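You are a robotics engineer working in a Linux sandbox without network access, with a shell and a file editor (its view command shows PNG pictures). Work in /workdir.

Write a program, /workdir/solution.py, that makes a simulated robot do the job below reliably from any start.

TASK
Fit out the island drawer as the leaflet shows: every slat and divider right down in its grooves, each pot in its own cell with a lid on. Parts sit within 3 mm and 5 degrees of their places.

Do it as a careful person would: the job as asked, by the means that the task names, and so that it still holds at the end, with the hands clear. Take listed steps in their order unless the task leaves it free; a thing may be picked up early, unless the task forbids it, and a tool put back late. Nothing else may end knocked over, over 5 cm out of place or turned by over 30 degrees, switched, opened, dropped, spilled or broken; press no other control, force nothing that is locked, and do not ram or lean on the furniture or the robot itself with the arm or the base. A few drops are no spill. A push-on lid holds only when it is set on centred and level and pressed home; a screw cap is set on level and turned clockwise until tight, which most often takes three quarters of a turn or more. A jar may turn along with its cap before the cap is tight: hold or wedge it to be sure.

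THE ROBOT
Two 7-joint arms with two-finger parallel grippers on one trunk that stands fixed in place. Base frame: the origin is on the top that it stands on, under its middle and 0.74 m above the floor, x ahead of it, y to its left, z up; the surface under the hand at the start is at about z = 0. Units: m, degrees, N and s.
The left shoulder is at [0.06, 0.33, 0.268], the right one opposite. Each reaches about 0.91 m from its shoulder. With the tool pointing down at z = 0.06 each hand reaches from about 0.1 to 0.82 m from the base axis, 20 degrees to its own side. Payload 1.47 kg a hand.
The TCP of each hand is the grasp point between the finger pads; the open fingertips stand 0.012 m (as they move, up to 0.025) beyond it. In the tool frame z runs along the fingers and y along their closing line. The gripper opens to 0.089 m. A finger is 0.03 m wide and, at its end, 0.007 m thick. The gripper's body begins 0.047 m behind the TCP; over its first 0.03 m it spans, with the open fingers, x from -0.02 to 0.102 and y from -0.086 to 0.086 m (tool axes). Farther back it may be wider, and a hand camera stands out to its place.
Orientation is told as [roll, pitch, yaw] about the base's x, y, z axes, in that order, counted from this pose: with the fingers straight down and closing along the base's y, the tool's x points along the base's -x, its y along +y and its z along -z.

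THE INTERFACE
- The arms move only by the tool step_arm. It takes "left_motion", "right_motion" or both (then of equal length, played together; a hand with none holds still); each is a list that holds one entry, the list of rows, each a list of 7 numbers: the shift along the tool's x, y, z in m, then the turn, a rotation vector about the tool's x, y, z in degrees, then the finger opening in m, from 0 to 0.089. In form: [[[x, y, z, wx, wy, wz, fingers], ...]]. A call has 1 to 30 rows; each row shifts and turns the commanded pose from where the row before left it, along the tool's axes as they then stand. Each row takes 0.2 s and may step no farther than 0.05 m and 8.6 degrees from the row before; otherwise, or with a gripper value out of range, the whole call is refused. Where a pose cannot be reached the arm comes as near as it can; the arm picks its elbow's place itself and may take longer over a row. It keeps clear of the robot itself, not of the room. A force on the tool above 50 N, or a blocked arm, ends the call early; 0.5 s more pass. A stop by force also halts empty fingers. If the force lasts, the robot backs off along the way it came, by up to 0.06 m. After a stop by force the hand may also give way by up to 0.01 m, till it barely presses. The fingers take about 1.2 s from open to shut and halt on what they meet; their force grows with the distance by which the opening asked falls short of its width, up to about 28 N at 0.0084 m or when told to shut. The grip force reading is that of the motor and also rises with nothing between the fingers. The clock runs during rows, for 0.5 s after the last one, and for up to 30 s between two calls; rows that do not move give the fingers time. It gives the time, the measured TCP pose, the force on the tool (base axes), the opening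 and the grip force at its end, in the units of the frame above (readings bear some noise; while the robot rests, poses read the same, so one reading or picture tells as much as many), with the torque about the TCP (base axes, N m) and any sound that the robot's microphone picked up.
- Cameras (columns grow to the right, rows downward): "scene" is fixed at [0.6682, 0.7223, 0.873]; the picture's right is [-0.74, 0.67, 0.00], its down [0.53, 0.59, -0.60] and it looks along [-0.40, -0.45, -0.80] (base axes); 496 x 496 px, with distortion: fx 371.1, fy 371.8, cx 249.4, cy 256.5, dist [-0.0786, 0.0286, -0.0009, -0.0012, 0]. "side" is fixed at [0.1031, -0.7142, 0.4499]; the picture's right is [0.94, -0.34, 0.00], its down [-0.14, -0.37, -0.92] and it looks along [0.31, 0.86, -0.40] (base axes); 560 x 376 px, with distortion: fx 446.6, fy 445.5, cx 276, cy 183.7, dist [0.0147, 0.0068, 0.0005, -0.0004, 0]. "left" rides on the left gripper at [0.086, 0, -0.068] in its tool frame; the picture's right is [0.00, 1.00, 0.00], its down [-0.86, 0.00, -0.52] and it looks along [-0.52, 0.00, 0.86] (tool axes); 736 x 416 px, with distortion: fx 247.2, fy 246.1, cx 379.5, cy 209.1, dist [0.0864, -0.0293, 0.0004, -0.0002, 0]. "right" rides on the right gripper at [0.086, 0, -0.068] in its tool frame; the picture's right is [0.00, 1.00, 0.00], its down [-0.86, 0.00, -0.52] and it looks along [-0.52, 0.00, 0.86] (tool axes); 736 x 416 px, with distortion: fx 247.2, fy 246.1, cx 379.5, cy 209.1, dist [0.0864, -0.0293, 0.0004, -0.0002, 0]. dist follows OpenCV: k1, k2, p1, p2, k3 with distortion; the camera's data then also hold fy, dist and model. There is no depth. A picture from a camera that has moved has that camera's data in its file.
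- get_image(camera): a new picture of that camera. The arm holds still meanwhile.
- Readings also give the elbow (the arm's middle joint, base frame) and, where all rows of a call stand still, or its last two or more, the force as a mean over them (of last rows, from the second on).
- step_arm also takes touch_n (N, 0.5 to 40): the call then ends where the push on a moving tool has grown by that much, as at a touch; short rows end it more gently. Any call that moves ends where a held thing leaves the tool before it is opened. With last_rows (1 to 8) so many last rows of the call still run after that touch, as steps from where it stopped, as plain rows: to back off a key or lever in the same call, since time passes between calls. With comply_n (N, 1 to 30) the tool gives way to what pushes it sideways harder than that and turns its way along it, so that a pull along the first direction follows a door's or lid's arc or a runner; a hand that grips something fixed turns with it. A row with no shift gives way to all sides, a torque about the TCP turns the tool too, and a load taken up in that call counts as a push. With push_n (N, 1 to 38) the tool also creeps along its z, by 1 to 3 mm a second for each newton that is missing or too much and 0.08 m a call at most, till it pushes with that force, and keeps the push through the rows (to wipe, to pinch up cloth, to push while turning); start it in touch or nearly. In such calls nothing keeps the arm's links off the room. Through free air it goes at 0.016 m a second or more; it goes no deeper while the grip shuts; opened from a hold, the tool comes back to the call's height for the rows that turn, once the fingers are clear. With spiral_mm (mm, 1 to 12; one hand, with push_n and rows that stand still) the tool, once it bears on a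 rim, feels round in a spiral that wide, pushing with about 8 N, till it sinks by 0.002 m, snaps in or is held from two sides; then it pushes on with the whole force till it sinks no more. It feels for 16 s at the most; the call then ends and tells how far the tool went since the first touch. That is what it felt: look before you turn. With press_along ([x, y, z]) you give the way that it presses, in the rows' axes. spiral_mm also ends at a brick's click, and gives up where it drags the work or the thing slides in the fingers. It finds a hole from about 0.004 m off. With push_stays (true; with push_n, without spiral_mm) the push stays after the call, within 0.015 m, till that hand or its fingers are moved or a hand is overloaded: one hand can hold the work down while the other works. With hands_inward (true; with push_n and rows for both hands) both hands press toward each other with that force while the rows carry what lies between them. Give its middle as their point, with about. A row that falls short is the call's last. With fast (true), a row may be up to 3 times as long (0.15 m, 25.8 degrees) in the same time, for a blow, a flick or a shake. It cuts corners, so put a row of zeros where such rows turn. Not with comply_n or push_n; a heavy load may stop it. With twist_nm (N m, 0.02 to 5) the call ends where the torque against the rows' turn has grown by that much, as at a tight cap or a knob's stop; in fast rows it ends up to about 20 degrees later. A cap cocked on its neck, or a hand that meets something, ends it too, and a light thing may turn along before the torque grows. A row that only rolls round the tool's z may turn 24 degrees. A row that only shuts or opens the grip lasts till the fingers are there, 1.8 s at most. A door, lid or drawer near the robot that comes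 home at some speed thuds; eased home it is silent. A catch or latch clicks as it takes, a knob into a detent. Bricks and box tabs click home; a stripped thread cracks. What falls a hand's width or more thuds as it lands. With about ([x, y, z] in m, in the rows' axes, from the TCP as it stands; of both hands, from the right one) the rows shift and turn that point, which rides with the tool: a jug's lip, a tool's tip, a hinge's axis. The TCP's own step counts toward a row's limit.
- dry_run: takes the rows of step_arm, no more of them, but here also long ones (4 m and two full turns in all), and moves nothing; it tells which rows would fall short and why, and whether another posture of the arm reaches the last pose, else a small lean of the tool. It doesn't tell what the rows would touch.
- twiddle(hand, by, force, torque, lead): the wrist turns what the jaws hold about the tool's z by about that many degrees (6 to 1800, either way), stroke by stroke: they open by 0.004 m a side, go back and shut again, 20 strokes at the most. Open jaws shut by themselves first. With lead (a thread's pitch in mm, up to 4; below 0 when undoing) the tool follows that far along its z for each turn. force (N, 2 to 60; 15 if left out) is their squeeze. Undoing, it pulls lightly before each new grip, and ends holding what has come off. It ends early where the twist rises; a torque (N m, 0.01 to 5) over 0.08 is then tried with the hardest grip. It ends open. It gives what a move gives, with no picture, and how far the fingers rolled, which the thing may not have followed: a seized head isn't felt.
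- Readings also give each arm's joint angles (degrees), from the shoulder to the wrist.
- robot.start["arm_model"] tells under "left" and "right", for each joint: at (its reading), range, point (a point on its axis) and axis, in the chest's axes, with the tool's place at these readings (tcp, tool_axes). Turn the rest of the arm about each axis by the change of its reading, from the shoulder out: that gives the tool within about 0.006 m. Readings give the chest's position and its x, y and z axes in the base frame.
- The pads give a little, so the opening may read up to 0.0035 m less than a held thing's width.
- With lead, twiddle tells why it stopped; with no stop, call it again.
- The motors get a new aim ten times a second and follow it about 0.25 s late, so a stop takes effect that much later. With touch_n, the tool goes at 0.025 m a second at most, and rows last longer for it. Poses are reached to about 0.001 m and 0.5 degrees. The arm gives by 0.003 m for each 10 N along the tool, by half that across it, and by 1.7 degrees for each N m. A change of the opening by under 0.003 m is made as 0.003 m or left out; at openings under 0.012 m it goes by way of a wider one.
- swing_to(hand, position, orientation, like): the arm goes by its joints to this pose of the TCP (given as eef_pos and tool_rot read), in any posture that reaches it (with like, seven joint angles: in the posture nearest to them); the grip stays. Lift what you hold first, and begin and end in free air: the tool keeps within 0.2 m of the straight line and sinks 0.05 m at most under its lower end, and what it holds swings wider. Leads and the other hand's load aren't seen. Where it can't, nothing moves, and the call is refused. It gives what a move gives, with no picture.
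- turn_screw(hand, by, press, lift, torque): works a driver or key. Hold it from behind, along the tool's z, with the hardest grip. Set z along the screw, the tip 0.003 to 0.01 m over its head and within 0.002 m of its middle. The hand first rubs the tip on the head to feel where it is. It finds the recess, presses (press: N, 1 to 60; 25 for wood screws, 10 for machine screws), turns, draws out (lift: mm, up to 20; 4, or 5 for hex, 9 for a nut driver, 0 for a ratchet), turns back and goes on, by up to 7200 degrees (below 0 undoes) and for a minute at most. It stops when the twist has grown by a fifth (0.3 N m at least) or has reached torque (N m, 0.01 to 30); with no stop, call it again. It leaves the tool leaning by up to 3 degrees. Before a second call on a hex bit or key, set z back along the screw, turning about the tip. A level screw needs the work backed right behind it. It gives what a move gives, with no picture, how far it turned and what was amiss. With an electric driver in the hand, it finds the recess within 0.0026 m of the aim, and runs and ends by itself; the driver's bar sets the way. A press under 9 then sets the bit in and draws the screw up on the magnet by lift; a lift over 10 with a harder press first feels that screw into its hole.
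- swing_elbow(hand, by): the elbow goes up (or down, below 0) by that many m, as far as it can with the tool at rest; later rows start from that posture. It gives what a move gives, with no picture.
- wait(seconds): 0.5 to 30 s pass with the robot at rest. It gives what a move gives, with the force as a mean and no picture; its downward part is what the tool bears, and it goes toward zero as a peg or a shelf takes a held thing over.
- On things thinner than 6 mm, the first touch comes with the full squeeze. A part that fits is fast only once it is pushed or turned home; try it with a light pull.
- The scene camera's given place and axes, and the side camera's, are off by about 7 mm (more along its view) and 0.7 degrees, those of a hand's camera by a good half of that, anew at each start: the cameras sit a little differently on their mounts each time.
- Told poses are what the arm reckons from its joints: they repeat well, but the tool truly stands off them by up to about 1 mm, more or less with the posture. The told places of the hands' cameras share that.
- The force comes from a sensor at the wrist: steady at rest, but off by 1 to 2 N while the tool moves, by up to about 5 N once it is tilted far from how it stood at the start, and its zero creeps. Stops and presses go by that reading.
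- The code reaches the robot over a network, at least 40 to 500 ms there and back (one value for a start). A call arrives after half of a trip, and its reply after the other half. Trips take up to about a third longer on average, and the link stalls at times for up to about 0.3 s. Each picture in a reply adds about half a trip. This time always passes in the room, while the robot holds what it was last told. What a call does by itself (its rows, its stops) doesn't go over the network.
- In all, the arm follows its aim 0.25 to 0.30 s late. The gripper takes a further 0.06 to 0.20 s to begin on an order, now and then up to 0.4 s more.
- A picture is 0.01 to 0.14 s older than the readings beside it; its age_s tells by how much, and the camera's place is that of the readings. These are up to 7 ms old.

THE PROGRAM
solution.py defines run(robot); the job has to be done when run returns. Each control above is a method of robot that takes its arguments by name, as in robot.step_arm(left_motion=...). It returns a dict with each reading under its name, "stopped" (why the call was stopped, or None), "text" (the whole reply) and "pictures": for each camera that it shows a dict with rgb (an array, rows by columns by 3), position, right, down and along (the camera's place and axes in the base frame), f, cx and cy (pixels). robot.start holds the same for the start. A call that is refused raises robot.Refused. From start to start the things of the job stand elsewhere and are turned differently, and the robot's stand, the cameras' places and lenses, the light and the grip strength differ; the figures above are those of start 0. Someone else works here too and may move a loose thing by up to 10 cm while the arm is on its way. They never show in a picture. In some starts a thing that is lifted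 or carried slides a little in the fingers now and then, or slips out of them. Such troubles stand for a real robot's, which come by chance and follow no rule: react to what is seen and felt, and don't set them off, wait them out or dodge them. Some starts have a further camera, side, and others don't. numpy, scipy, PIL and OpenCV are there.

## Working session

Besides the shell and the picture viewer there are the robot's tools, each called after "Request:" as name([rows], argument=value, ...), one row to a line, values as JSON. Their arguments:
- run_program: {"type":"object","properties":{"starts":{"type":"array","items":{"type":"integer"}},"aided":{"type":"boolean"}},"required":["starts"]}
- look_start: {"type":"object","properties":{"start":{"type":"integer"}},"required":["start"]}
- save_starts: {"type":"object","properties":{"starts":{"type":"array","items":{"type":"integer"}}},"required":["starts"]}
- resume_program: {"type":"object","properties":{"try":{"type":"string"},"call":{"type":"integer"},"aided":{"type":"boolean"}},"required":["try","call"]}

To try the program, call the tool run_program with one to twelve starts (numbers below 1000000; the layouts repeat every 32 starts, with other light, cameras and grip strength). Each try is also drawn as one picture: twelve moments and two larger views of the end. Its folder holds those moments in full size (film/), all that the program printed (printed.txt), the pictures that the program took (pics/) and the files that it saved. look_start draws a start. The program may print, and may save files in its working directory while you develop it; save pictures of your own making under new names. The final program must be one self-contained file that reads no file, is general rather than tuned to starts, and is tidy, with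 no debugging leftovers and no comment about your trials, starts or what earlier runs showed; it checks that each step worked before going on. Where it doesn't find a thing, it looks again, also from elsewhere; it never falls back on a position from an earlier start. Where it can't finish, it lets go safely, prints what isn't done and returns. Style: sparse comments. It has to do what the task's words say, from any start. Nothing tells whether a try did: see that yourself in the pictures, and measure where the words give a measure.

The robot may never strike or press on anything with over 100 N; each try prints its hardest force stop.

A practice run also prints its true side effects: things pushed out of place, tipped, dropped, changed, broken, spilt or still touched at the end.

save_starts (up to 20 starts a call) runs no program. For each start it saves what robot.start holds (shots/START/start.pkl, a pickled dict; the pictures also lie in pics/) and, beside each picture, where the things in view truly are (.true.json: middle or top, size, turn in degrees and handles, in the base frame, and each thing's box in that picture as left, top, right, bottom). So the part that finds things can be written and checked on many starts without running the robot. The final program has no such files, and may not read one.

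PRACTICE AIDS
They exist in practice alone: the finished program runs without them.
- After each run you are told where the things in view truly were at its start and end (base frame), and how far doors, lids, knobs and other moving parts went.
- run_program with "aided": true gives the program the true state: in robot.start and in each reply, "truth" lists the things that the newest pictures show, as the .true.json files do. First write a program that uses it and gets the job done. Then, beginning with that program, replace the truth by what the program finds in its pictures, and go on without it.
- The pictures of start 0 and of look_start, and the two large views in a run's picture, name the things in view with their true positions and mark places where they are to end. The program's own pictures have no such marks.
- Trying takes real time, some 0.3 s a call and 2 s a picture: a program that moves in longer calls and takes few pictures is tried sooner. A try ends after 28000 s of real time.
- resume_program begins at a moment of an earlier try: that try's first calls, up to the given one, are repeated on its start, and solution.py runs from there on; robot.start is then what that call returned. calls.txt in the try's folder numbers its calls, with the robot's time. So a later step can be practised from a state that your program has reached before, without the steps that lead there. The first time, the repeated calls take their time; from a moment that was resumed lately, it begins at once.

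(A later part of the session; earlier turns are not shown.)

```bash
cd /workdir && cat src/c_find.py src/d_hand.py
```

```text
# ---------------------------------------------------------------- finding things

RANDOM = np.random.default_rng(0)
CELL = 0.004
FLIPS = (np.eye(4), pose(yaw=180), pose(roll=180), pose(pitch=180))
STANDING, LOOSE = spread((20, 20, 5), (0.5, 0.5, 10)), spread(20, 15)


def evidence(body, views, others):
    """How well the pictures bear the body out, from 0 to 1: by its colour and by its edges of each direction."""
    found, sought = np.zeros(3), np.zeros(3)
    inner = apply(body.T, body.shape.filling[::max(1, len(body.shape.filling) // 300) | 1])
    for view in views:
        _, tangents, _, offsets, contrast = view.match(body, others, 2)
        kind = (np.abs(tangents[:, 2 if body.shape.round else 0]) > 0.99).astype(int)
        shown = inner[view.shows(inner, others)]
        found += np.r_[np.bincount(kind, (np.abs(offsets) < 1.1) & (contrast > 0.3), 2),
                       view.coloured(body.colour, shown).sum()]
        sought += np.r_[np.bincount(kind, minlength=2), len(shown)]
    edges = found[:2].sum() / (sought[:2].sum() + 5)
    share = (found + 10 * edges) / (sought + 10)
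    return (edges if body.shape.round else np.sqrt(share[0] * share[1])) * min(1, share[2] / 0.8)


def colour_hull(colour, views, others, low, high):
    """The cells of space that have the colour in most of the views that show them."""
    counts = np.ceil(np.subtract(high, low) / CELL).astype(int)
    cells = (low + CELL * np.indices(counts).reshape(3, -1).T).astype(np.float32)
    hits = np.array([view.coloured(colour, cells) for view in views])
    likely = hits.sum(0) >= min(2, len(views))
    shown = np.array([view.shows(cells[likely], others) for view in views])
    return cells[likely][(hits[:, likely] & shown).sum(0) > 0.6 * (shown.sum(0) + 0.5)]


def attitudes(shape, standing):
    """Orientations to try, so close together that the shape's rim moves by a cell or two."""
    step = np.degrees(CELL / shape.radius)
    if shape.round:
        angles = [(0, pitch, yaw) for pitch in ([0] if standing else range(0, 181, 15))
                  for yaw in np.linspace(0, 360, 1 + int(24 * np.sin(np.radians(pitch))), endpoint=False)]
    elif standing:
        angles = [(0, 0, yaw) for yaw in np.arange(0, 180, step)]
    else:
        steepest = int(np.degrees(np.arcsin(min(1, 0.045 / shape.radius))) / (3 * step))
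        angles = list(itertools.product(range(0, 180, 18), 3 * step * np.arange(-steepest, steepest + 1),
                                        np.arange(0, 180, 2 * step)))
    return Rotation.from_euler("xyz", angles, degrees=True).as_matrix()


def fitting_poses(shape, cells, standing, count=3000):
    """Poses in which the shape lies mostly within the cells."""
    low = cells.min(0) - 2 * shape.radius - CELL
    index = np.round((cells - low) / CELL).astype(int)
    filled = np.zeros(index.max(0) + int(2 * shape.radius / CELL) + 3, np.uint8)
    filled[tuple(index.T)] = 1
    probes = [shape.filling[norm(shape.filling, axis=1).argmin()]]
    for _ in range(40):
        probes.append(shape.filling[norm(shape.filling[:, None] - probes, axis=2).min(1).argmax()])
    probes = np.array([shape.filling[norm(shape.filling - p, axis=1) < 0.012].mean(0) for p in probes])
    turns = attitudes(shape, standing)
    flat, rows = index @ filled.strides, []
    for k, turn in enumerate(turns):
        offsets = np.round((probes[1:] - probes[0]) @ turn.T / CELL).astype(int) @ filled.strides
        alive = RANDOM.integers(len(flat), size=min(2 * len(flat), 8_000_000 // len(turns)))
        for tested, needed in ((2, 1), (8, 6), (40, 30)):
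            inside = filled.ravel()[flat[alive] + offsets[:tested, None]].sum(0)
            alive, inside = alive[inside >= needed], inside[inside >= needed]
        rows.append(np.c_[inside, alive, np.full(len(alive), k)])
    inside, cell, turn = np.vstack(rows).astype(int).T
    best = np.argsort(-inside - 4 * RANDOM.random(len(inside)))[:count]
    return turns[turn[best]], cells[cell[best]] - turns[turn[best]] @ probes[0]


def edge_scores(shape, turns, places, views, blur):
    chosen = RANDOM.choice(len(shape.points), 90, replace=False)
    turns, places = turns.astype(np.float32), places.astype(np.float32)
    points, tangents, a, b = (np.float32(v[chosen]) @ turns.transpose(0, 2, 1)
                              for v in (shape.points, shape.tangents, *shape.normals))
    points += places[:, None]
    found = sought = 0
    for view in views:
        pixels, sight = view.project(points), np.float32(view.eye) - points
        run = view.project(points + tangents / 1000) - pixels
        direction = np.round(np.arctan2(run[..., 1], run[..., 0]) * DIRECTIONS / np.pi).astype(int) % DIRECTIONS
        row, column = view.index(pixels)
        facing = (np.einsum("ijk,ijk->ij", a, sight) > 0) | (np.einsum("ijk,ijk->ij", b, sight) > 0)
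        shown = facing & view.clear[row, column]
        found = found + (shown * view.edge_map(blur)[direction, row, column]).sum(1) / 255
        sought = sought + shown.sum(1)
    return found / (sought + 30)


def likeliest_poses(shape, cells, views, standing, count):
    """Separate poses within the cells, each improved by trial on the pictures' edges."""
    turns, places = fitting_poses(shape, cells, standing)
    scores = edge_scores(shape, turns, places, views, 2.5) if len(turns) else np.zeros(1)
    for _ in range(count):
        if scores.max() <= 0:
            return
        near = np.flatnonzero((norm(places - places[scores.argmax()], axis=1) < 0.02) & (scores > 0))
        R, p, merit = turns[near], places[near], scores[near]
        scores[near] = 0
        for size, blur in ((0.003, 2.5), (0.002, 2.5), (0.0012, 1.2)):
            parents = np.resize(np.argsort(-merit)[:10], 150)
            nudge = RANDOM.normal(size=(150, 3)) * size / np.maximum(norm(shape.high * (1 - np.eye(3)), axis=1), 0.02)
            R = R[parents] @ Rotation.from_rotvec(nudge * (Z if standing else 1)).as_matrix()
            p = p[parents] + RANDOM.normal(size=(150, 3)) * size
            merit = edge_scores(shape, R, p, views, blur)
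        T = frame(R[merit.argmax()], p[merit.argmax()])
        scores[shape.distance(apply(inv(T), places)) < 2 * CELL] /= 2
        yield T


def best_way_round(body, views, others):
    """Settles which end and edge of a nearly symmetric thing is which, and where a slat lies along its line."""
    slides = np.zeros(1) if body.shape is DRAWER else np.arange(-0.05, 0.05, 0.001)
    options = []
    for flip in FLIPS[:2 if body.shape is DRAWER else 4]:
        turned, merit = body.at(body.T @ flip), np.zeros(len(slides))
        across = np.abs(body.shape.tangents[:, 0]) < 0.5
        points, tangents = apply(turned.T, body.shape.points[across]), body.shape.tangents[across] @ turned.T[:3, :3].T
        for view in views:
            shown = ~turned.hides(points, view.eye)
            run = view.project(points + tangents / 1000)[shown] - view.project(points)[shown]
            direction = np.round(np.arctan2(run[:, 1], run[:, 0]) * DIRECTIONS / np.pi).astype(int) % DIRECTIONS
            row, column = view.index(view.project(points[shown] + slides[:, None, None] * turned.T[:3, 0]))
            merit += view.edge_map(1.2)[direction, row, column].sum(1)
        turned.T = turned.T @ pose(x=slides[merit.argmax()])
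        fit(turned, views, others, (2, 1.5), spread(2, 0.5))
        options.append(turned)
    body.T = max(options, key=lambda option: evidence(option, views, others)).T


def search(kind, views, others, low, high, standing=True, count=1):
    """Up to so many things of a kind between two corners, each with its evidence, the surest first."""
    cells = colour_hull(kind.colour, views, others, low, high)
    found = []
    for T in likeliest_poses(kind.shape, cells, views, standing, 2 * count + 2) if len(cells) > 20 else ():
        body = kind.at(T)
        fit(body, views, others, (3, 2, 1.5), STANDING if standing else LOOSE)
        if body.shape in (SLAT, CROSS, DRAWER):
            best_way_round(body, views, others)
        found.append((evidence(body, views, others), body))
    kept = []
    for merit, body in sorted(found, key=lambda entry: -entry[0]):
        inner = apply(body.T, body.shape.filling)
        if all((other.distance(inner) < -0.001).mean() < 0.05 for other in [*others, *(b for _, b in kept)]):
            kept.append((merit, body))
    return kept


def track(body, views, others, leeway, nudges=((0.003, 0, 0), (-0.003, 0, 0), (0, 0.003, 0), (0, -0.003, 0))):
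    """Measures a body whose place is roughly known, and gives the evidence for it."""
    trials = []
    for nudge in ((0, 0, 0), *nudges):
        trial = body.at(shifted(body.T, nudge))
        fit(trial, views, others, (4, 2, 1.5), leeway)
        trials.append((evidence(trial, views, others), trial.T))
    merit, body.T = max(trials, key=lambda trial: trial[0] + 0.03 * (trial is trials[0]))
    return merit


# ---------------------------------------------------------------- the arms

ROW_TIME = 0.2
CRUISE = 0.18
JOINT_ROOM = np.array([5, 5, 5, 3, 5, 5, 15])


class Setback(Exception):
    """A step didn't work."""


class Chain:
    """An arm's joints, to tell what it reaches with its elbow up."""

    def __init__(self, start, side):
        model, chest = start["arm_model"][side], frame(np.transpose(start["chest axes"]), start["chest position"])
        self.zero, self.limits = np.radians(model["at"]), np.array(model["range"])
        self.points, self.axes = apply(chest, model["point"]), unit(model["axis"] @ chest[:3, :3].T)
        self.tool = chest @ frame(np.transpose(model["tool_axes"]), model["tcp"])
        self.shoulder = self.points[0]
        self.limits[3, 0] = 45

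    def forward(self, joints):
        turn, shift, points, axes = np.eye(3), np.zeros(3), [], []
        turns = Rotation.from_rotvec(self.axes * (joints - self.zero)[:, None]).as_matrix()
        for point, axis, own in zip(self.points, self.axes, turns):
            points.append(turn @ point + shift)
            axes.append(turn @ axis)
            turn = turn @ own
            shift = points[-1] - turn @ point
        return frame(turn, shift) @ self.tool, np.array(points), np.array(axes)

    def solve(self, T, margin=1):
        wrist = T[:3, 3] - 0.25 * T[:3, 2] - self.shoulder
        bearing, sense = np.arctan2(wrist[1], wrist[0]), np.sign(self.axes[0, 2])
        roll = (np.arctan2(T[1, 1], T[0, 1]) - np.pi / 2 - bearing) % (2 * np.pi) - np.pi
        joints, free = np.array([sense * bearing, -0.2, 0, 2.3, 0, 0.9, -sense * roll]), [0, 1, 3, 4, 5, 6]
        for _ in range(25):
            reached, points, axes = self.forward(joints)
            error = np.r_[(T - reached)[:3, 3], 0.3 * to_twist(T @ inv(reached))[3:]]
            if norm(error) < 2e-4:
                joints = np.degrees(joints)
                joints[6] = (joints[6] + 180) % 360 - 180
                room = np.minimum(joints - self.limits[:, 0], self.limits[:, 1] - joints)
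                return joints if (room >= margin * JOINT_ROOM).all() else None
            J = np.c_[np.cross(axes, reached[:3, 3] - points), 0.3 * axes].T[:, free]
            step = np.linalg.solve(J.T @ J + 1e-5 * np.eye(6), J.T @ error)
            joints[free] += step * min(1, 0.4 / np.abs(step).max())
        return None


def raised(T, height=CRUISE):
    return shifted(T, max(0, height - T[2, 3]) * Z)


def apart(A, B, lever=0.1):
    twist = to_twist(inv(A) @ B)
    return np.hypot(norm(twist[:3]), lever * norm(twist[3:]))


def viewpoint(target, yaw, distance, slant):
    """The tool's pose for seeing the target, clear of the fingers, from so many degrees off the vertical."""
    T = pose(pitch=20 - slant, yaw=yaw) @ DOWN
    return shifted(T, target - apply(T @ MOUNT, distance * unit(Z - 0.2 * Y)))


def lookout(tool):
    """Where the hand first looks at what it is going to grip."""
    return tool @ pose(z=-0.12) if tool[2, 3] > CRUISE else shifted(tool @ pose(z=-0.05), 0.08 * Z)


class Hand:
    def __init__(self, robot, side):
        self.robot, self.side, self.camera, self.chain = robot, side, Camera(), Chain(robot.start, side)
        self.read(robot.start)
        self.aim, self.opening = self.T, OPEN
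        self.load = self.grip = None
        outward = np.sign(self.chain.shoulder[1])
        self.berth = shifted(pose(0.12, 0.24 * outward, yaw=60 * outward - 180) @ DOWN, self.chain.shoulder)

    def read(self, reply):
        self.T = pose(*reply[f"{self.side}_eef_pos"], *reply[f"{self.side}_tool_rot"]) @ DOWN
        self.wrench = np.r_[reply[f"{self.side}_ft_force"], reply[f"{self.side}_ft_torque"]]
        self.gap, self.wrist = reply[f"{self.side}_finger_gap"], reply[f"{self.side}_joint angles"][6]
        return not reply.get("stopped")

    def order(self, control, **arguments):
        try:
            return self.read(control(**arguments))
        except self.robot.Refused:
            return False

    def stretch(self, point):
        return norm(point[:2] - self.chain.shoulder[:2])

    def reaches(self, *poses):
        """Tells whether the tool can go straight from one of the poses to the other."""
        for T in poses:
            spine = apply(T, [(0, 0, 0), (0, 0, -0.25)])[:, :2]
            if min(norm(spine, axis=1)) < 0.17 or min(norm(spine - self.chain.shoulder[:2] * (1, -1), axis=1)) < 0.22:
                return False
        postures = list(itertools.takewhile(lambda joints: joints is not None, map(self.chain.solve, poses)))
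        return len(postures) == len(poses) and np.ptp(postures, axis=0).max() < 120

    def play(self, path, **options):
        rows = [to_twist(inv(a) @ b) for a, b in zip([self.aim, *path], path)]
        rows = [np.r_[row[:3], np.degrees(row[3:]), self.opening].tolist() for row in rows]
        unhindered = self.order(self.robot.step_arm, **{f"{self.side}_motion": [rows]}, **options)
        arrived = unhindered and apart(self.T, path[-1]) < 0.006
        self.aim = path[-1] if arrived else self.T
        if self.load and not arrived:
            self.rest(1)
        if self.load and self.gap < self.grip.width - 0.0045:
            self.load.T, self.load = self.T @ inv(self.grip.T), None
            raise Setback("it slipped out of the fingers")
        return arrived

    def move(self, *poses, speed=0.12, **options):
        """Leads the tool through the poses, and tells whether it got there without a stop."""
        path = []
        for start, end in zip([self.aim, *poses], poses):
            count = max(1, int(np.ceil(apart(start, end, 0.17) / (speed * ROW_TIME))))
            path += [start @ from_twist(to_twist(inv(start) @ end) * (k + 1) / count) for k in range(count)]
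        return all(self.play(path[k:k + 30], **options) for k in range(0, len(path), 30))

    def go(self, *poses, **options):
        if not self.move(*poses, **options):
            raise Setback("the arm was stopped on its way")

    def rest(self, seconds=0.5):
        self.order(self.robot.wait, seconds=seconds)

    def set_fingers(self, opening):
        self.opening = float(np.clip(opening, 0, OPEN))
        self.play([self.aim] * 3)

    def route(self, start, end, step):
        """The poses that the joints pass on their direct way, kept level and clear of the trunk."""
        ends = self.chain.solve(start, -2), self.chain.solve(end, 0)
        if ends[0] is None or ends[1] is None:
            return [end]
        ends[0][6] += 360 * round((self.wrist - ends[0][6]) / 360)
        count = int(np.ceil((np.abs(ends[1] - ends[0]) * (1, 1, 1, 1, 1, 1, 0.5)).max() / step))
        poses = []
        for share in np.arange(1, count) / max(count, 1):
            T = self.chain.forward(np.radians(ends[0] + share * (ends[1] - ends[0])))[0]
            T[2, 3] = start[2, 3] + share * (end - start)[2, 3]
            x, y, _ = apply(T, -0.25 * Z)
            poses.append(shifted(T, max(0, np.sqrt(max(0, 0.19**2 - y**2)) - abs(x)) * X))
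        return [*poses, end]

    def swing(self, T):
        joints = self.chain.solve(T, 0)
        angles = Rotation.from_matrix((T @ DOWN)[:3, :3]).as_euler("xyz", degrees=True)
        arrived = joints is not None and self.order(self.robot.swing_to, hand=self.side, position=T[:3, 3].tolist(),
                                                    orientation=angles.tolist(), like=joints.tolist())
        self.aim = T if arrived else self.T
        return arrived

    def travel(self, T):
        """Takes the hand to a pose by its joints, over everything on the bench."""
        if self.T[2, 3] < CRUISE - 0.045 and not self.move(raised(self.aim)):
            self.order(self.robot.swing_elbow, hand=self.side, by=0.15)
            if not self.move(raised(self.aim)) and self.T[2, 3] < CRUISE - 0.045 and not self.swing(raised(self.aim)):
                raise Setback("the hand can't be lifted")
        above = T if T[2, 3] > CRUISE - 0.04 else raised(T)
        if not self.swing(above) and not [self.swing(via) for via in self.route(self.aim, above, 35)][-1]:
            raise Setback("the arm found no way there")
        if above is not T:
            self.go(T)

    def look(self):
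        self.rest()
        return View(self.robot.get_image(camera=self.side)["pictures"][self.side], self.camera, self.gap)
```

```bash
cd /workdir && cat src/e_grip.py
```

```text
# ---------------------------------------------------------------- grips and feeding in

# T is the tool's pose in the part's frame, width what the fingers close on, room how far each stands off before.
Grip = namedtuple("Grip", "T width room cost")


def grips_at(tips, width, cost):
    T = tips @ DOWN @ pose(z=-fingertip(width))
    return [Grip(T, width, min(0.007, (OPEN - width) / 2), cost), Grip(T, width, 0.0035, cost + 1.5)]


@cache
def top_grips(shape):
    """The grips with which a part can be put in."""
    top, grips = shape.high[2], []
    if shape.round:
        width, depths = (0.054, (0.013, 0.01, 0.0065)) if shape is POT else (0.015, (0.0115,))
        for yaw, depth in itertools.product(range(0, 360, 15), depths):
            grips += grips_at(pose(z=top - depth, yaw=yaw), width, (depths[0] - depth) * 200)
        return grips
    offsets, depths = ((0, -0.014, 0.014), (0.019, 0.01)) if shape is DIVIDER else (np.arange(-3, 4) * 0.02, (0.025, 0.014))
    for x, yaw, pitch, depth in itertools.product(offsets, (0, 180), (0, -12, 12, -24, 24), depths):
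        cost = 8 * abs(x) / shape.high[0] + abs(pitch) / 10 + (depths[0] - depth) * 300
        grips += grips_at(pose(x, 0, top - depth, pitch=pitch, yaw=yaw), 2 * shape.high[1], cost)
    return grips


@cache
def all_grips(shape):
    """Grips from every side, for a part that has fallen or is hemmed in."""
    if shape.round:
        sides = [pose(pitch=pitch, yaw=yaw) for yaw in range(0, 360, 30) for pitch in np.arange(90, 271, 22.5)]
        sides += [pose(roll=roll, yaw=yaw) for yaw in range(0, 360, 30) for roll in (90, -90) if shape is POT]
    else:
        sides = [pose(roll=roll) @ pose(yaw=yaw) for roll in range(0, 360, 90) for yaw in range(0, 360, 90)]
    grips = list(top_grips(shape))
    for side in sides:
        across = side[:3, 1]
        width = 2 * (shape.high[0] if shape.round else np.abs(across) @ shape.high)
        if shape.round:
            tips = [(pose(z=-0.01 if shape is POT else -0.004) @ side @ pose(z=z), 200 * z + 2) for z in (-0.01, -0.006, -0.002)]
        else:
            length, _, top = np.abs(side[:3, :3]).T @ shape.high
            deepest = min(0.02, 2 * top - 0.0012)
            offsets = np.arange(-int(length / 0.02), int(length / 0.02) + 1) * 0.02
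            tips = [(side @ pose(x, 0, top - share * deepest + 0.015 * abs(np.sin(np.radians(pitch))), pitch=pitch),
                     3 * abs(x) / length + abs(pitch) / 10 + 6 * (1 - share))
                    for x, pitch, share in itertools.product(offsets, (0, -20, 20), (1, 0.6))]
        grips += [grip for T, cost in tips if width < 0.08 for grip in grips_at(T, width, cost + 2)]
    return grips


def from_top(grip):
    return grip.T[2, 2] < -0.85


def likenesses(shape):
    """The turns about its upright that leave a shape as it was."""
    return [pose(yaw=yaw) for yaw in range(0, 360, 90 if shape.round else 360 if shape is SLAT else 180)]


def stance(body):
    """The body's pose with its top up where that is a matter of choice, and level if it is nearly so."""
    T = body.T @ FLIPS[2] if body.shape is DIVIDER and body.T[2, 2] < 0 else body.T
    if tilt(T) < 4 and abs(T[2, 0]) * body.shape.high[0] < 0.002:
        return pose(*T[:3, 3], yaw=0 if body.shape.round else heading(T))
    if body.shape.round:
        return pose(*T[:3, 3], pitch=tilt(T), yaw=np.degrees(np.arctan2(T[1, 2], T[0, 2])))
    return T


@cache
def gripper_points(gap):
    return np.vstack([lattice(low, high, 0.006 if high[2] > -0.01 else 0.02) for low, high in gripper_boxes(gap)])


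def gripper(tool, gap):
    return Body("gripper", Shape(gripper_boxes(gap), step=0.02), None, tool)


def clearance(tool, gap, bodies):
    points = apply(tool, gripper_points(gap))
    points = points[points[:, 2] < tool[2, 3] + 0.13]
    near = [body for body in bodies if norm((body.T - tool)[:3, 3]) < body.shape.radius + 0.2]
    return min(np.min(gaps, initial=0.01) for gaps in [points[:, 2] + 0.001, *(body.distance(points, 0.01) for body in near)])


class Feed:
    """Lowers a held part to its seat, working it about where it catches."""

    def __init__(self, hand, goal, hold):
        self.hand, self.goal, self.hold, self.shape = hand, goal, hold, hand.load.shape
        self.unloaded, self.aside = hand.wrench, 0

    @property
    def left(self):
        return (self.hand.T - self.goal @ self.hold)[2, 3]

    def bearing(self):
        """How hard the part is held up, and at which end, from -1 to 1."""
        wrench = self.hand.wrench - self.unloaded
        up, lopsided = wrench[2], -wrench[3:] @ self.goal[:3, 1] / self.shape.high[0]
        up = max(0.4 * up + 0.6 * abs(lopsided), up - 0.7) if self.shape in (SLAT, CROSS) else up - 0.7
        return up, np.clip(lopsided / max(up, 1), -1, 1)

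    def hover(self, height):
        self.hand.go(shifted(self.goal @ self.hold, height * Z), speed=0.04)

    def lower(self, height, force, speed=0.006):
        """Goes down, yielding to a push from the side or else making up for the arm's own drift."""
        aside = (self.hand.wrench - self.unloaded)[:3] * (1, 1, 0)
        if norm(aside) > 1.5 and not self.shape.round:
            now = self.hand.T @ inv(self.hold)
            self.goal = shifted(self.goal, (now - self.goal)[:3, 3] * (1, 1, 0) + 0.0001 * aside + 0.0002 * unit(aside))
        drift = (self.goal @ self.hold - self.hand.T)[:3, 3] * (0.7, 0.7, 0)
        free = self.hand.move(shifted(self.hand.aim, drift + (height - self.left) * Z), speed=speed, touch_n=force)
        self.tell("lower", round(height * 1e3), int(free))  #dbg
        return free

    def work(self, count):
        """Wags the caught end and leaves it a little aside, drawing it inward or, if it isn't known, to and fro."""
        (up, end), centre = self.bearing(), self.hand.aim @ inv(self.hold)
        share, size = np.linspace(0, 1, 30)[1:], 0.001 + 0.0005 * count
        known = self.shape is not DIVIDER and abs(end) > 0.5
        along = np.minimum(0.003 * share, 0.0008) if known else size * np.sin(2 * np.pi * share)
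        aside = (-1) ** count * RANDOM.uniform(0.0003, 0.0008) * known
        across = min(1.2 * size, 0.0018) * np.sin(6 * np.pi * share) + (aside - self.aside) * share
        sink, turn = max(0.0005, 0.0018 - 0.0003 * up - known) * share, np.degrees(across * end / max(self.shape.high[0], 0.08))
        steps = [pose(-np.copysign(1, end) * x, y, yaw=yaw) for x, y, yaw in zip(along, across, turn)]
        path = [shifted(centre @ step @ self.hold, -z * Z) for step, z in zip(steps, sink)]
        self.hand.play([*path, path[-1]])
        self.goal, self.aside = self.goal @ steps[-1], aside
        self.tell("work", size)  #dbg

    def bar(self):
        """Goes by small steps till both ends are in their grooves: a caught end soon turns the bar in the fingers."""
        self.hover(min(self.left, RIM - FLOOR + 0.007))
        self.lower(min(self.left, RIM - FLOOR + 0.001), 5)
        catches, clear = 0, 1
        while clear < 8:
            if clear < 3 or self.left > SLAT_TOP - FLOOR - 0.003:
                free = self.lower(self.left - (0.003 if clear else 0.0015), 5)
            else:
                free = self.lower(-0.004, 5 + 2 * catches, 0.012)
            if self.left < 0.0018:
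                return True
            clear += 1
            if not free or self.bearing()[0] > 0.6:
                if catches == 4:
                    break
                self.work(catches)
                catches, clear = catches + 1, 0
        return False

    def pot(self, lowest):
        self.hover(min(self.left, RIM - FLOOR + 0.018))
        for height, speed in ((0.014, 0.015), (lowest + 0.005, 0.008), (lowest, 0.006)):
            if self.left > height and not self.lower(height, 3, speed):
                break
        return self.left < 0.015

    def lid(self):
        """Tries round about till the plug goes into the mouth and the flange bears."""
        centre = self.goal
        for offset in (np.zeros(3), *0.0015 * circle(5)):
            self.goal = shifted(centre, offset)
            self.hover(min(self.left + 0.003, 0.018))
            self.lower(min(self.left, 0.01), 2.5)
            if self.lower(-0.006, 2.5, 0.005):
                return False
            if self.left < 0.0035:
                return True
        return False
    def tell(self, *a): note("  ", *a, show(inv(self.goal) @ self.hand.T @ inv(self.hold))[[0, 1, 2, 5]], self.hand.wrench - self.unloaded, np.array(self.bearing()))  #dbg
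```

```bash
cd /workdir && sed -n 1,270p src/f_job.py
```

```text
# ---------------------------------------------------------------- what is where

SURE = 0.6
VIEW_PLAY = spread(0.7, 0.15)
QUARTERS = np.array([0, 90, 180, -90])
LOOKOUTS = ((0.35, 0.55), (0.36, -0.1), (0.35, 0.25), (0.3, -0.3), (0.52, -0.1), (0.3, 0.75), (0.5, 0.55), (0.22, 0.05))


class Scene:
    def __init__(self, robot):
        self.hands = [Hand(robot, side) for side in ("left", "right")]
        self.drawer = Body("drawer", DRAWER, "pale")
        self.layout = [Body("cross slat", CROSS, "oak", pose(CROSS_X, 0, FLOOR + 0.021, yaw=90))]
        self.layout += [Body("grooved slat", SLAT, "oak", pose(0, k * PITCH, FLOOR + 0.021)) for k in (-1, 0, 1)]
        self.layout += [Body("divider", DIVIDER, "walnut", pose(DIVIDER_XS[groove], column_y(column), FLOOR + 0.02, yaw=90))
                        for column, groove in DIVIDER_PLAN]
        self.layout += [Body(f"{colour} pot", POT, colour, pose(CELL_X, column_y(column), FLOOR + 0.027))
                        for column, colour in enumerate(POT_PLAN)]
        self.layout += [Body("lid", LID, "oak", shifted(pot.T, 0.033 * Z)) for pot in self.layout[-len(POT_PLAN):]]
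        self.parts = [place.at(None) for place in self.layout]
        self.seated = {}
        self.overviews = []
        self.turn = 0

    def others(self, *parts):
        return [body for body in (self.drawer, *self.parts) if body.T is not None and body not in parts]

    def loose(self):
        return [part for part in self.parts if part not in self.seated.values()]

    def vacant(self):
        return [place for place in self.layout if place not in self.seated]

    def over_drawer(self, points, margin=0.0):
        return (np.abs(apply(inv(self.drawer.T), points)[..., :2]) < DRAWER.high[:2] + margin).all(-1)

    def clear_for(self, hand):
        for other in self.hands:
            if other is not hand and apart(other.T, other.berth) > 0.02:
                other.travel(other.berth)

    def look_round(self, hand, target, yaws, distance, slant, count=4):
        self.clear_for(hand)
        views = []
        for yaw in yaws:
            options = (viewpoint(target, yaw + turn, distance, slant + lean)
                       for lean in (0, -15, 15) for turn in (0, 20, -20))
            T = next((T for T in options if hand.reaches(T, raised(T))), None)
            if T is not None and len(views) < count:
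                try:
                    hand.travel(T)
                except Setback:
                    continue
                if hand.opening < OPEN and not hand.load:
                    hand.set_fingers(OPEN)
                views.append(hand.look())
        return views

    def anchor(self, views):
        """Corrects the views' places by the drawer that they show."""
        fit(self.drawer.at(self.drawer.T), views, self.others(self.drawer), (4, 3, 2, 1.5), spread(1e-3, 1e-4), VIEW_PLAY)

    def find_drawer(self):
        for x, y in itertools.product((0.35, 0.5), (0.2, 0.4, 0, -0.2)):
            views = self.look_round(self.hands[y < 0.1], np.array([x, y, 0]), (90, -90), 0.45, 0, 1)
            for merit, body in search(self.drawer, views, [], (x - 0.3, y - 0.35, 0.04), (x + 0.35, y + 0.35, 0.06)):
                if merit > 0.7:
                    self.drawer.T = pose(*body.T[:2, 3], yaw=heading(body.T))
                    return
        raise Setback("the drawer is nowhere to be seen")

    def calibrate(self, hand):
        centre = self.drawer.T[:3, 3]
        views = [*self.look_round(hand, centre, (90, 180, -90, 0), 0.25, 28),
                 *self.look_round(hand, centre, (90, -90), 0.32, 0)]
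        drawer = self.drawer.at(self.drawer.T)
        fit(drawer, views, [], (10, 8, 5, 3, 2, 1.5, 1.5), spread((10, 10, 0.005), (0.001, 0.001, 2)),
            spread(0.1, 0.02), spread(4, 0.5))
        floor = apply(drawer.T, lattice((-0.08, -0.1, FLOOR), (0.08, 0.1, FLOOR), 0.01))
        shades = np.vstack([view.image[view.index(view.project(floor[view.shows(floor, [])]))] for view in views])
        hand.camera.gain = hand.camera.gain * FLOOR_GREY / np.median(shades, axis=0)
        hand.camera.calibrated = True
        for view in views:
            view.develop()
        note("cal", hand.side, len(views), show(drawer.T), show(hand.camera.fix), evidence(drawer, views, []))  #dbg
        if hand is self.hands[0]:
            self.drawer.T = pose(*drawer.T[:2, 3], yaw=heading(drawer.T))

    def review(self, views, target, radius):
        """Measures the loose parts round the target again, and forgets those that aren't there."""
        if self.over_drawer(target, 0.03):
            self.anchor(views)
        for part in self.others(self.drawer, *self.seated.values()):
            inner, others = apply(part.T, part.shape.filling[::7]), self.others(part)
            good = [view for view in views if view.shows(inner, others).mean() > 0.3]
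            if part.distance([target], 1)[0] < radius and len(good) > 1:
                part.T = stance(part)
                merit = track(part, good, others, spread(2, 1))
                note("  review", part.name, round(merit, 2), show(part.T), truth(part)) if merit < 0.7 else 0  #dbg
                if merit < SURE:
                    part.T = None

    def handiest(self, point):
        return min(self.hands, key=lambda hand: abs(hand.stretch(point) - 0.4))

    def survey(self, target, distance=0.35):
        """Looks at a spot from all sides and searches it for the parts whose places aren't known."""
        target = np.array([*target[:2], 0.02])
        views = self.look_round(self.handiest(target), target, QUARTERS + self.turn, distance, 18)
        keep("survey", views=views, job=self, target=target, distance=distance)  #dbg
        if len(views) > 1:
            self.take_in(views, target, 0.85 * distance)
            self.overviews = self.overviews[:8] + views

    def take_in(self, views, target, radius):
        self.review(views, target, 0.6 * radius)
        names = dict.fromkeys(part.name for part in sorted(self.parts, key=lambda part: -part.shape.radius))
        for (standing, top), name in itertools.product(((True, 0.09), (False, 0.13)), names):
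            missing = [part for part in self.parts if part.name == name and part.T is None]
            corners = (*(target[:2] - radius), 0), (*(target[:2] + radius), top)
            found = search(missing[0], views, self.others(), *corners, standing, len(missing)) if missing else []
            for part, (merit, body) in zip(missing, found):
                note("found" if merit > SURE + 0.05 else "  junk", name, standing, round(merit, 2), show(body.T), truth(body))  #dbg
                if merit > SURE + 0.05:
                    part.T = body.T

    def hunt(self, wanted):
        for spot in LOOKOUTS:
            if any(part.T is None for part in wanted):
                self.survey(spot)

    def unseen(self, tool):
        """The share of the gripper's underside that would be where no picture has shown free air."""
        points = apply(tool, lattice((-0.04, -0.05, -0.047), (0.115, 0.05, -0.047), 0.02))
        free = self.over_drawer(points, 0.03)
        for view in self.overviews:
            free |= view.coloured("bench", points)
        return 1 - free.mean()

    def free_spots(self, part, attitude):
        """Poses for the part on bare bench, the nearest to the drawer first, and last on the drawer's inner side wall."""
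        low, step, counts = np.array([0.15, -0.45, 0]), 0.005, (110, 260, 1)
        cells = low + step * np.indices(counts).reshape(3, -1).T
        bare = np.any([view.coloured("bench", cells) for view in self.overviews], axis=0)
        for body in self.others(part):
            bare &= body.distance(cells + 0.01 * Z) > 0.01
        bare = cv2.medianBlur(np.pad(bare.reshape(counts[:2]), 40).astype(np.uint8), 5)
        room = step * cv2.distanceTransform(bare, cv2.DIST_L2, 3)
        centre = self.drawer.T[:3, 3]
        spots = [spot for spot in lattice(cells[0], cells[-1], 0.025) if self.handiest(centre).stretch(spot) < 0.66]
        for spot, yaw in itertools.product(sorted(spots, key=lambda spot: norm(spot - centre)), QUARTERS):
            T = pose(*spot, yaw=yaw) @ attitude
            points = apply(T, part.shape.points[::9])
            if room[tuple(np.round((points - low)[:, :2] / step + 40).astype(int).T)].min() > 0.03:
                yield shifted(T, -points[:, 2].min() * Z)
        for yaw in (0, 180) if part.shape in (SLAT, CROSS) and tilt(attitude) < 1 else ():
            yield self.drawer.T @ pose(0, -np.sign(centre[1]) * (INSIDE[1] + WALL / 2), RIM + part.shape.high[2], yaw=yaw)

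    def sits(self, part, place, views):
        """Measures a part that should be in its place, forgets it if it isn't there, and tells whether it is home."""
        shape, goal = part.shape, self.drawer.T @ place.T
        part.T = goal
        if shape.round:
            merit = track(part, views, self.others(part), spread(3, 3) if shape is LID else spread((3, 3, 0.5), 0.3))
        else:
            merit = track(part, views, self.others(part), spread((0.3, 0.2, 2), (0.2, 1, 0.2)),
                          np.outer((0.003, 0.007, 0.014, 0.021), Z))
        off = inv(goal) @ part.T
        raised_by = off[2, 3] + abs(off[2, 0]) * shape.high[0]
        centred = norm(off[:2, 3]) < (0.0018 if shape is POT else 0.0024 if shape is LID else 0.004)
        home = merit > SURE - 0.1 and centred and raised_by < 0.0027 and tilt(off) < 4
        note(" sits", self.layout.index(place), home, round(merit, 2), show(off), truth(part))  #dbg
        if home:
            part.T = shifted(goal, (part.T - goal)[:3, 3] * (1, 1, 0) * shape.round)
        elif merit < SURE + 0.15:
            part.T = None
        return home

    def confirm(self, hand, part, place):
        """Looks closely at a part in its place, from more sides if in doubt."""
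        self.seated.pop(place, None)
        target, views = (self.drawer.T @ place.T)[:3, 3], []
        for yaw in (heading(hand.T @ DOWN), heading(hand.T @ DOWN) + 180):
            views += self.look_round(hand, target, QUARTERS + yaw, 0.21, 20, 2)
            keep("placed", views=views, job=self, part=part, place=place)  #dbg
            if len(views) > 1:
                part.T = self.drawer.T @ place.T
                self.anchor(views)
                if self.sits(part, place, views):
                    self.seated[place] = part
                    return
        if part.T is None:
            self.survey(target, 0.28)

    def inspect(self):
        """Checks again all that was put in, a closed pot by its lid, and tells whether the drawer is complete."""
        centre = self.drawer.T[:3, 3]
        hand = self.handiest(centre)
        views = self.look_round(hand, centre, QUARTERS, 0.27, 18)
        keep("inspect", views=views, job=self)  #dbg
        if views:
            self.anchor(views)
        for place, part in list(self.seated.items()):
            closed = any(lid.shape is LID and lid is not place and norm((lid.T - place.T)[:2, 3]) < 0.01 for lid in self.seated)
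            if not closed and not (views and self.sits(part, place, views)):
                self.confirm(hand, part, place)
        return not self.vacant()


# ---------------------------------------------------------------- the job

Plan = namedtuple("Plan", "hand part grip goal")
MEETING = (0.37, 0, 0.24)
TRIES = 9


class Job(Scene):
    def __init__(self, robot):
        super().__init__(robot)
        self.botched = []
        self.handled = None

    def ways_to_take(self, part, stand, grips, extra):
        for grip in grips:
            tool = stand @ grip.T
            if tool[2, 2] < -0.6 or extra:
                free = clearance(tool, grip.width + 2 * grip.room, [*self.others(part), *extra])
                if free > (0.006 if extra else 0):
                    wariness = sum(3 * np.exp(-apart(tool, T, 0.02) / 0.03) for T in self.botched)
                    risk = 0 if extra else 4 * self.unseen(tool) + 8 * (1 + tool[2, 2]) + max(0, 0.005 - free) * 600
                    yield grip.cost + wariness + risk, grip

    def plans(self, stands, goals, grips, hands, extra=()):
        """Ways to take one of the parts from where it stands to one of the goals, the best first."""
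        queue = []
        for part, stand in stands.items():
            for (cost, grip), goal, hand in itertools.product(self.ways_to_take(part, stand, grips, extra), goals or [stand], hands):
                stretch = max(hand.stretch(T[:3, 3]) for T in (stand, goal))
                cost += 2 * stretch + 20 * max(0, stretch - 0.62) + 0.02 * norm(to_twist(inv(stand) @ goal)[3:])
                heapq.heappush(queue, (cost, len(queue), False, Plan(hand, part, grip, goal)))
        while queue:
            cost, order, checked, plan = heapq.heappop(queue)
            take, put = stands[plan.part] @ plan.grip.T, plan.goal @ plan.grip.T
            perch = self.perch(plan.hand, plan.part.shape, plan.goal) @ plan.grip.T if goals else put
            if checked:
                yield plan
            elif plan.hand.reaches(put, raised(put), perch) and plan.hand.reaches(take, lookout(take)):
                short = self.shortfall(put, plan.grip, plan.part) if goals else 0
                if short < (0.008 if plan.part.shape is POT else 0.001):
                    heapq.heappush(queue, (cost + 100 * short, order, True, plan))

    def shortfall(self, tool, grip, part):
        """How far above this pose the fingers have to stay so as to open freely."""
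        heights = np.arange(0, 0.01, 0.001)
        return next((z for z in heights if clearance(shifted(tool, z * Z), grip.width + 0.008, self.others(part)) > 0.001), 0.01)

    def take(self, hand, part, grip, extra=()):
        """Comes down on the part in two steps, measuring it at each, and grips it."""
        self.handled, views, others = part, [], [*self.others(part), *extra]
        origin = part.T  #dbg
        leeway = spread(3, 2) if tilt(part.T) > 0.1 else spread((1, 1, 0.3), (0.05, 0.05, 1))
        leeway[5] *= 0.001 if part.shape.round else 1
        for near in (False, True):
            above = part.T @ grip.T @ pose(z=-0.05)
            hand.go(above) if near else hand.travel(lookout(part.T @ grip.T))
            if hand.opening < OPEN:
                hand.set_fingers(OPEN)
            views.append(hand.look())
```

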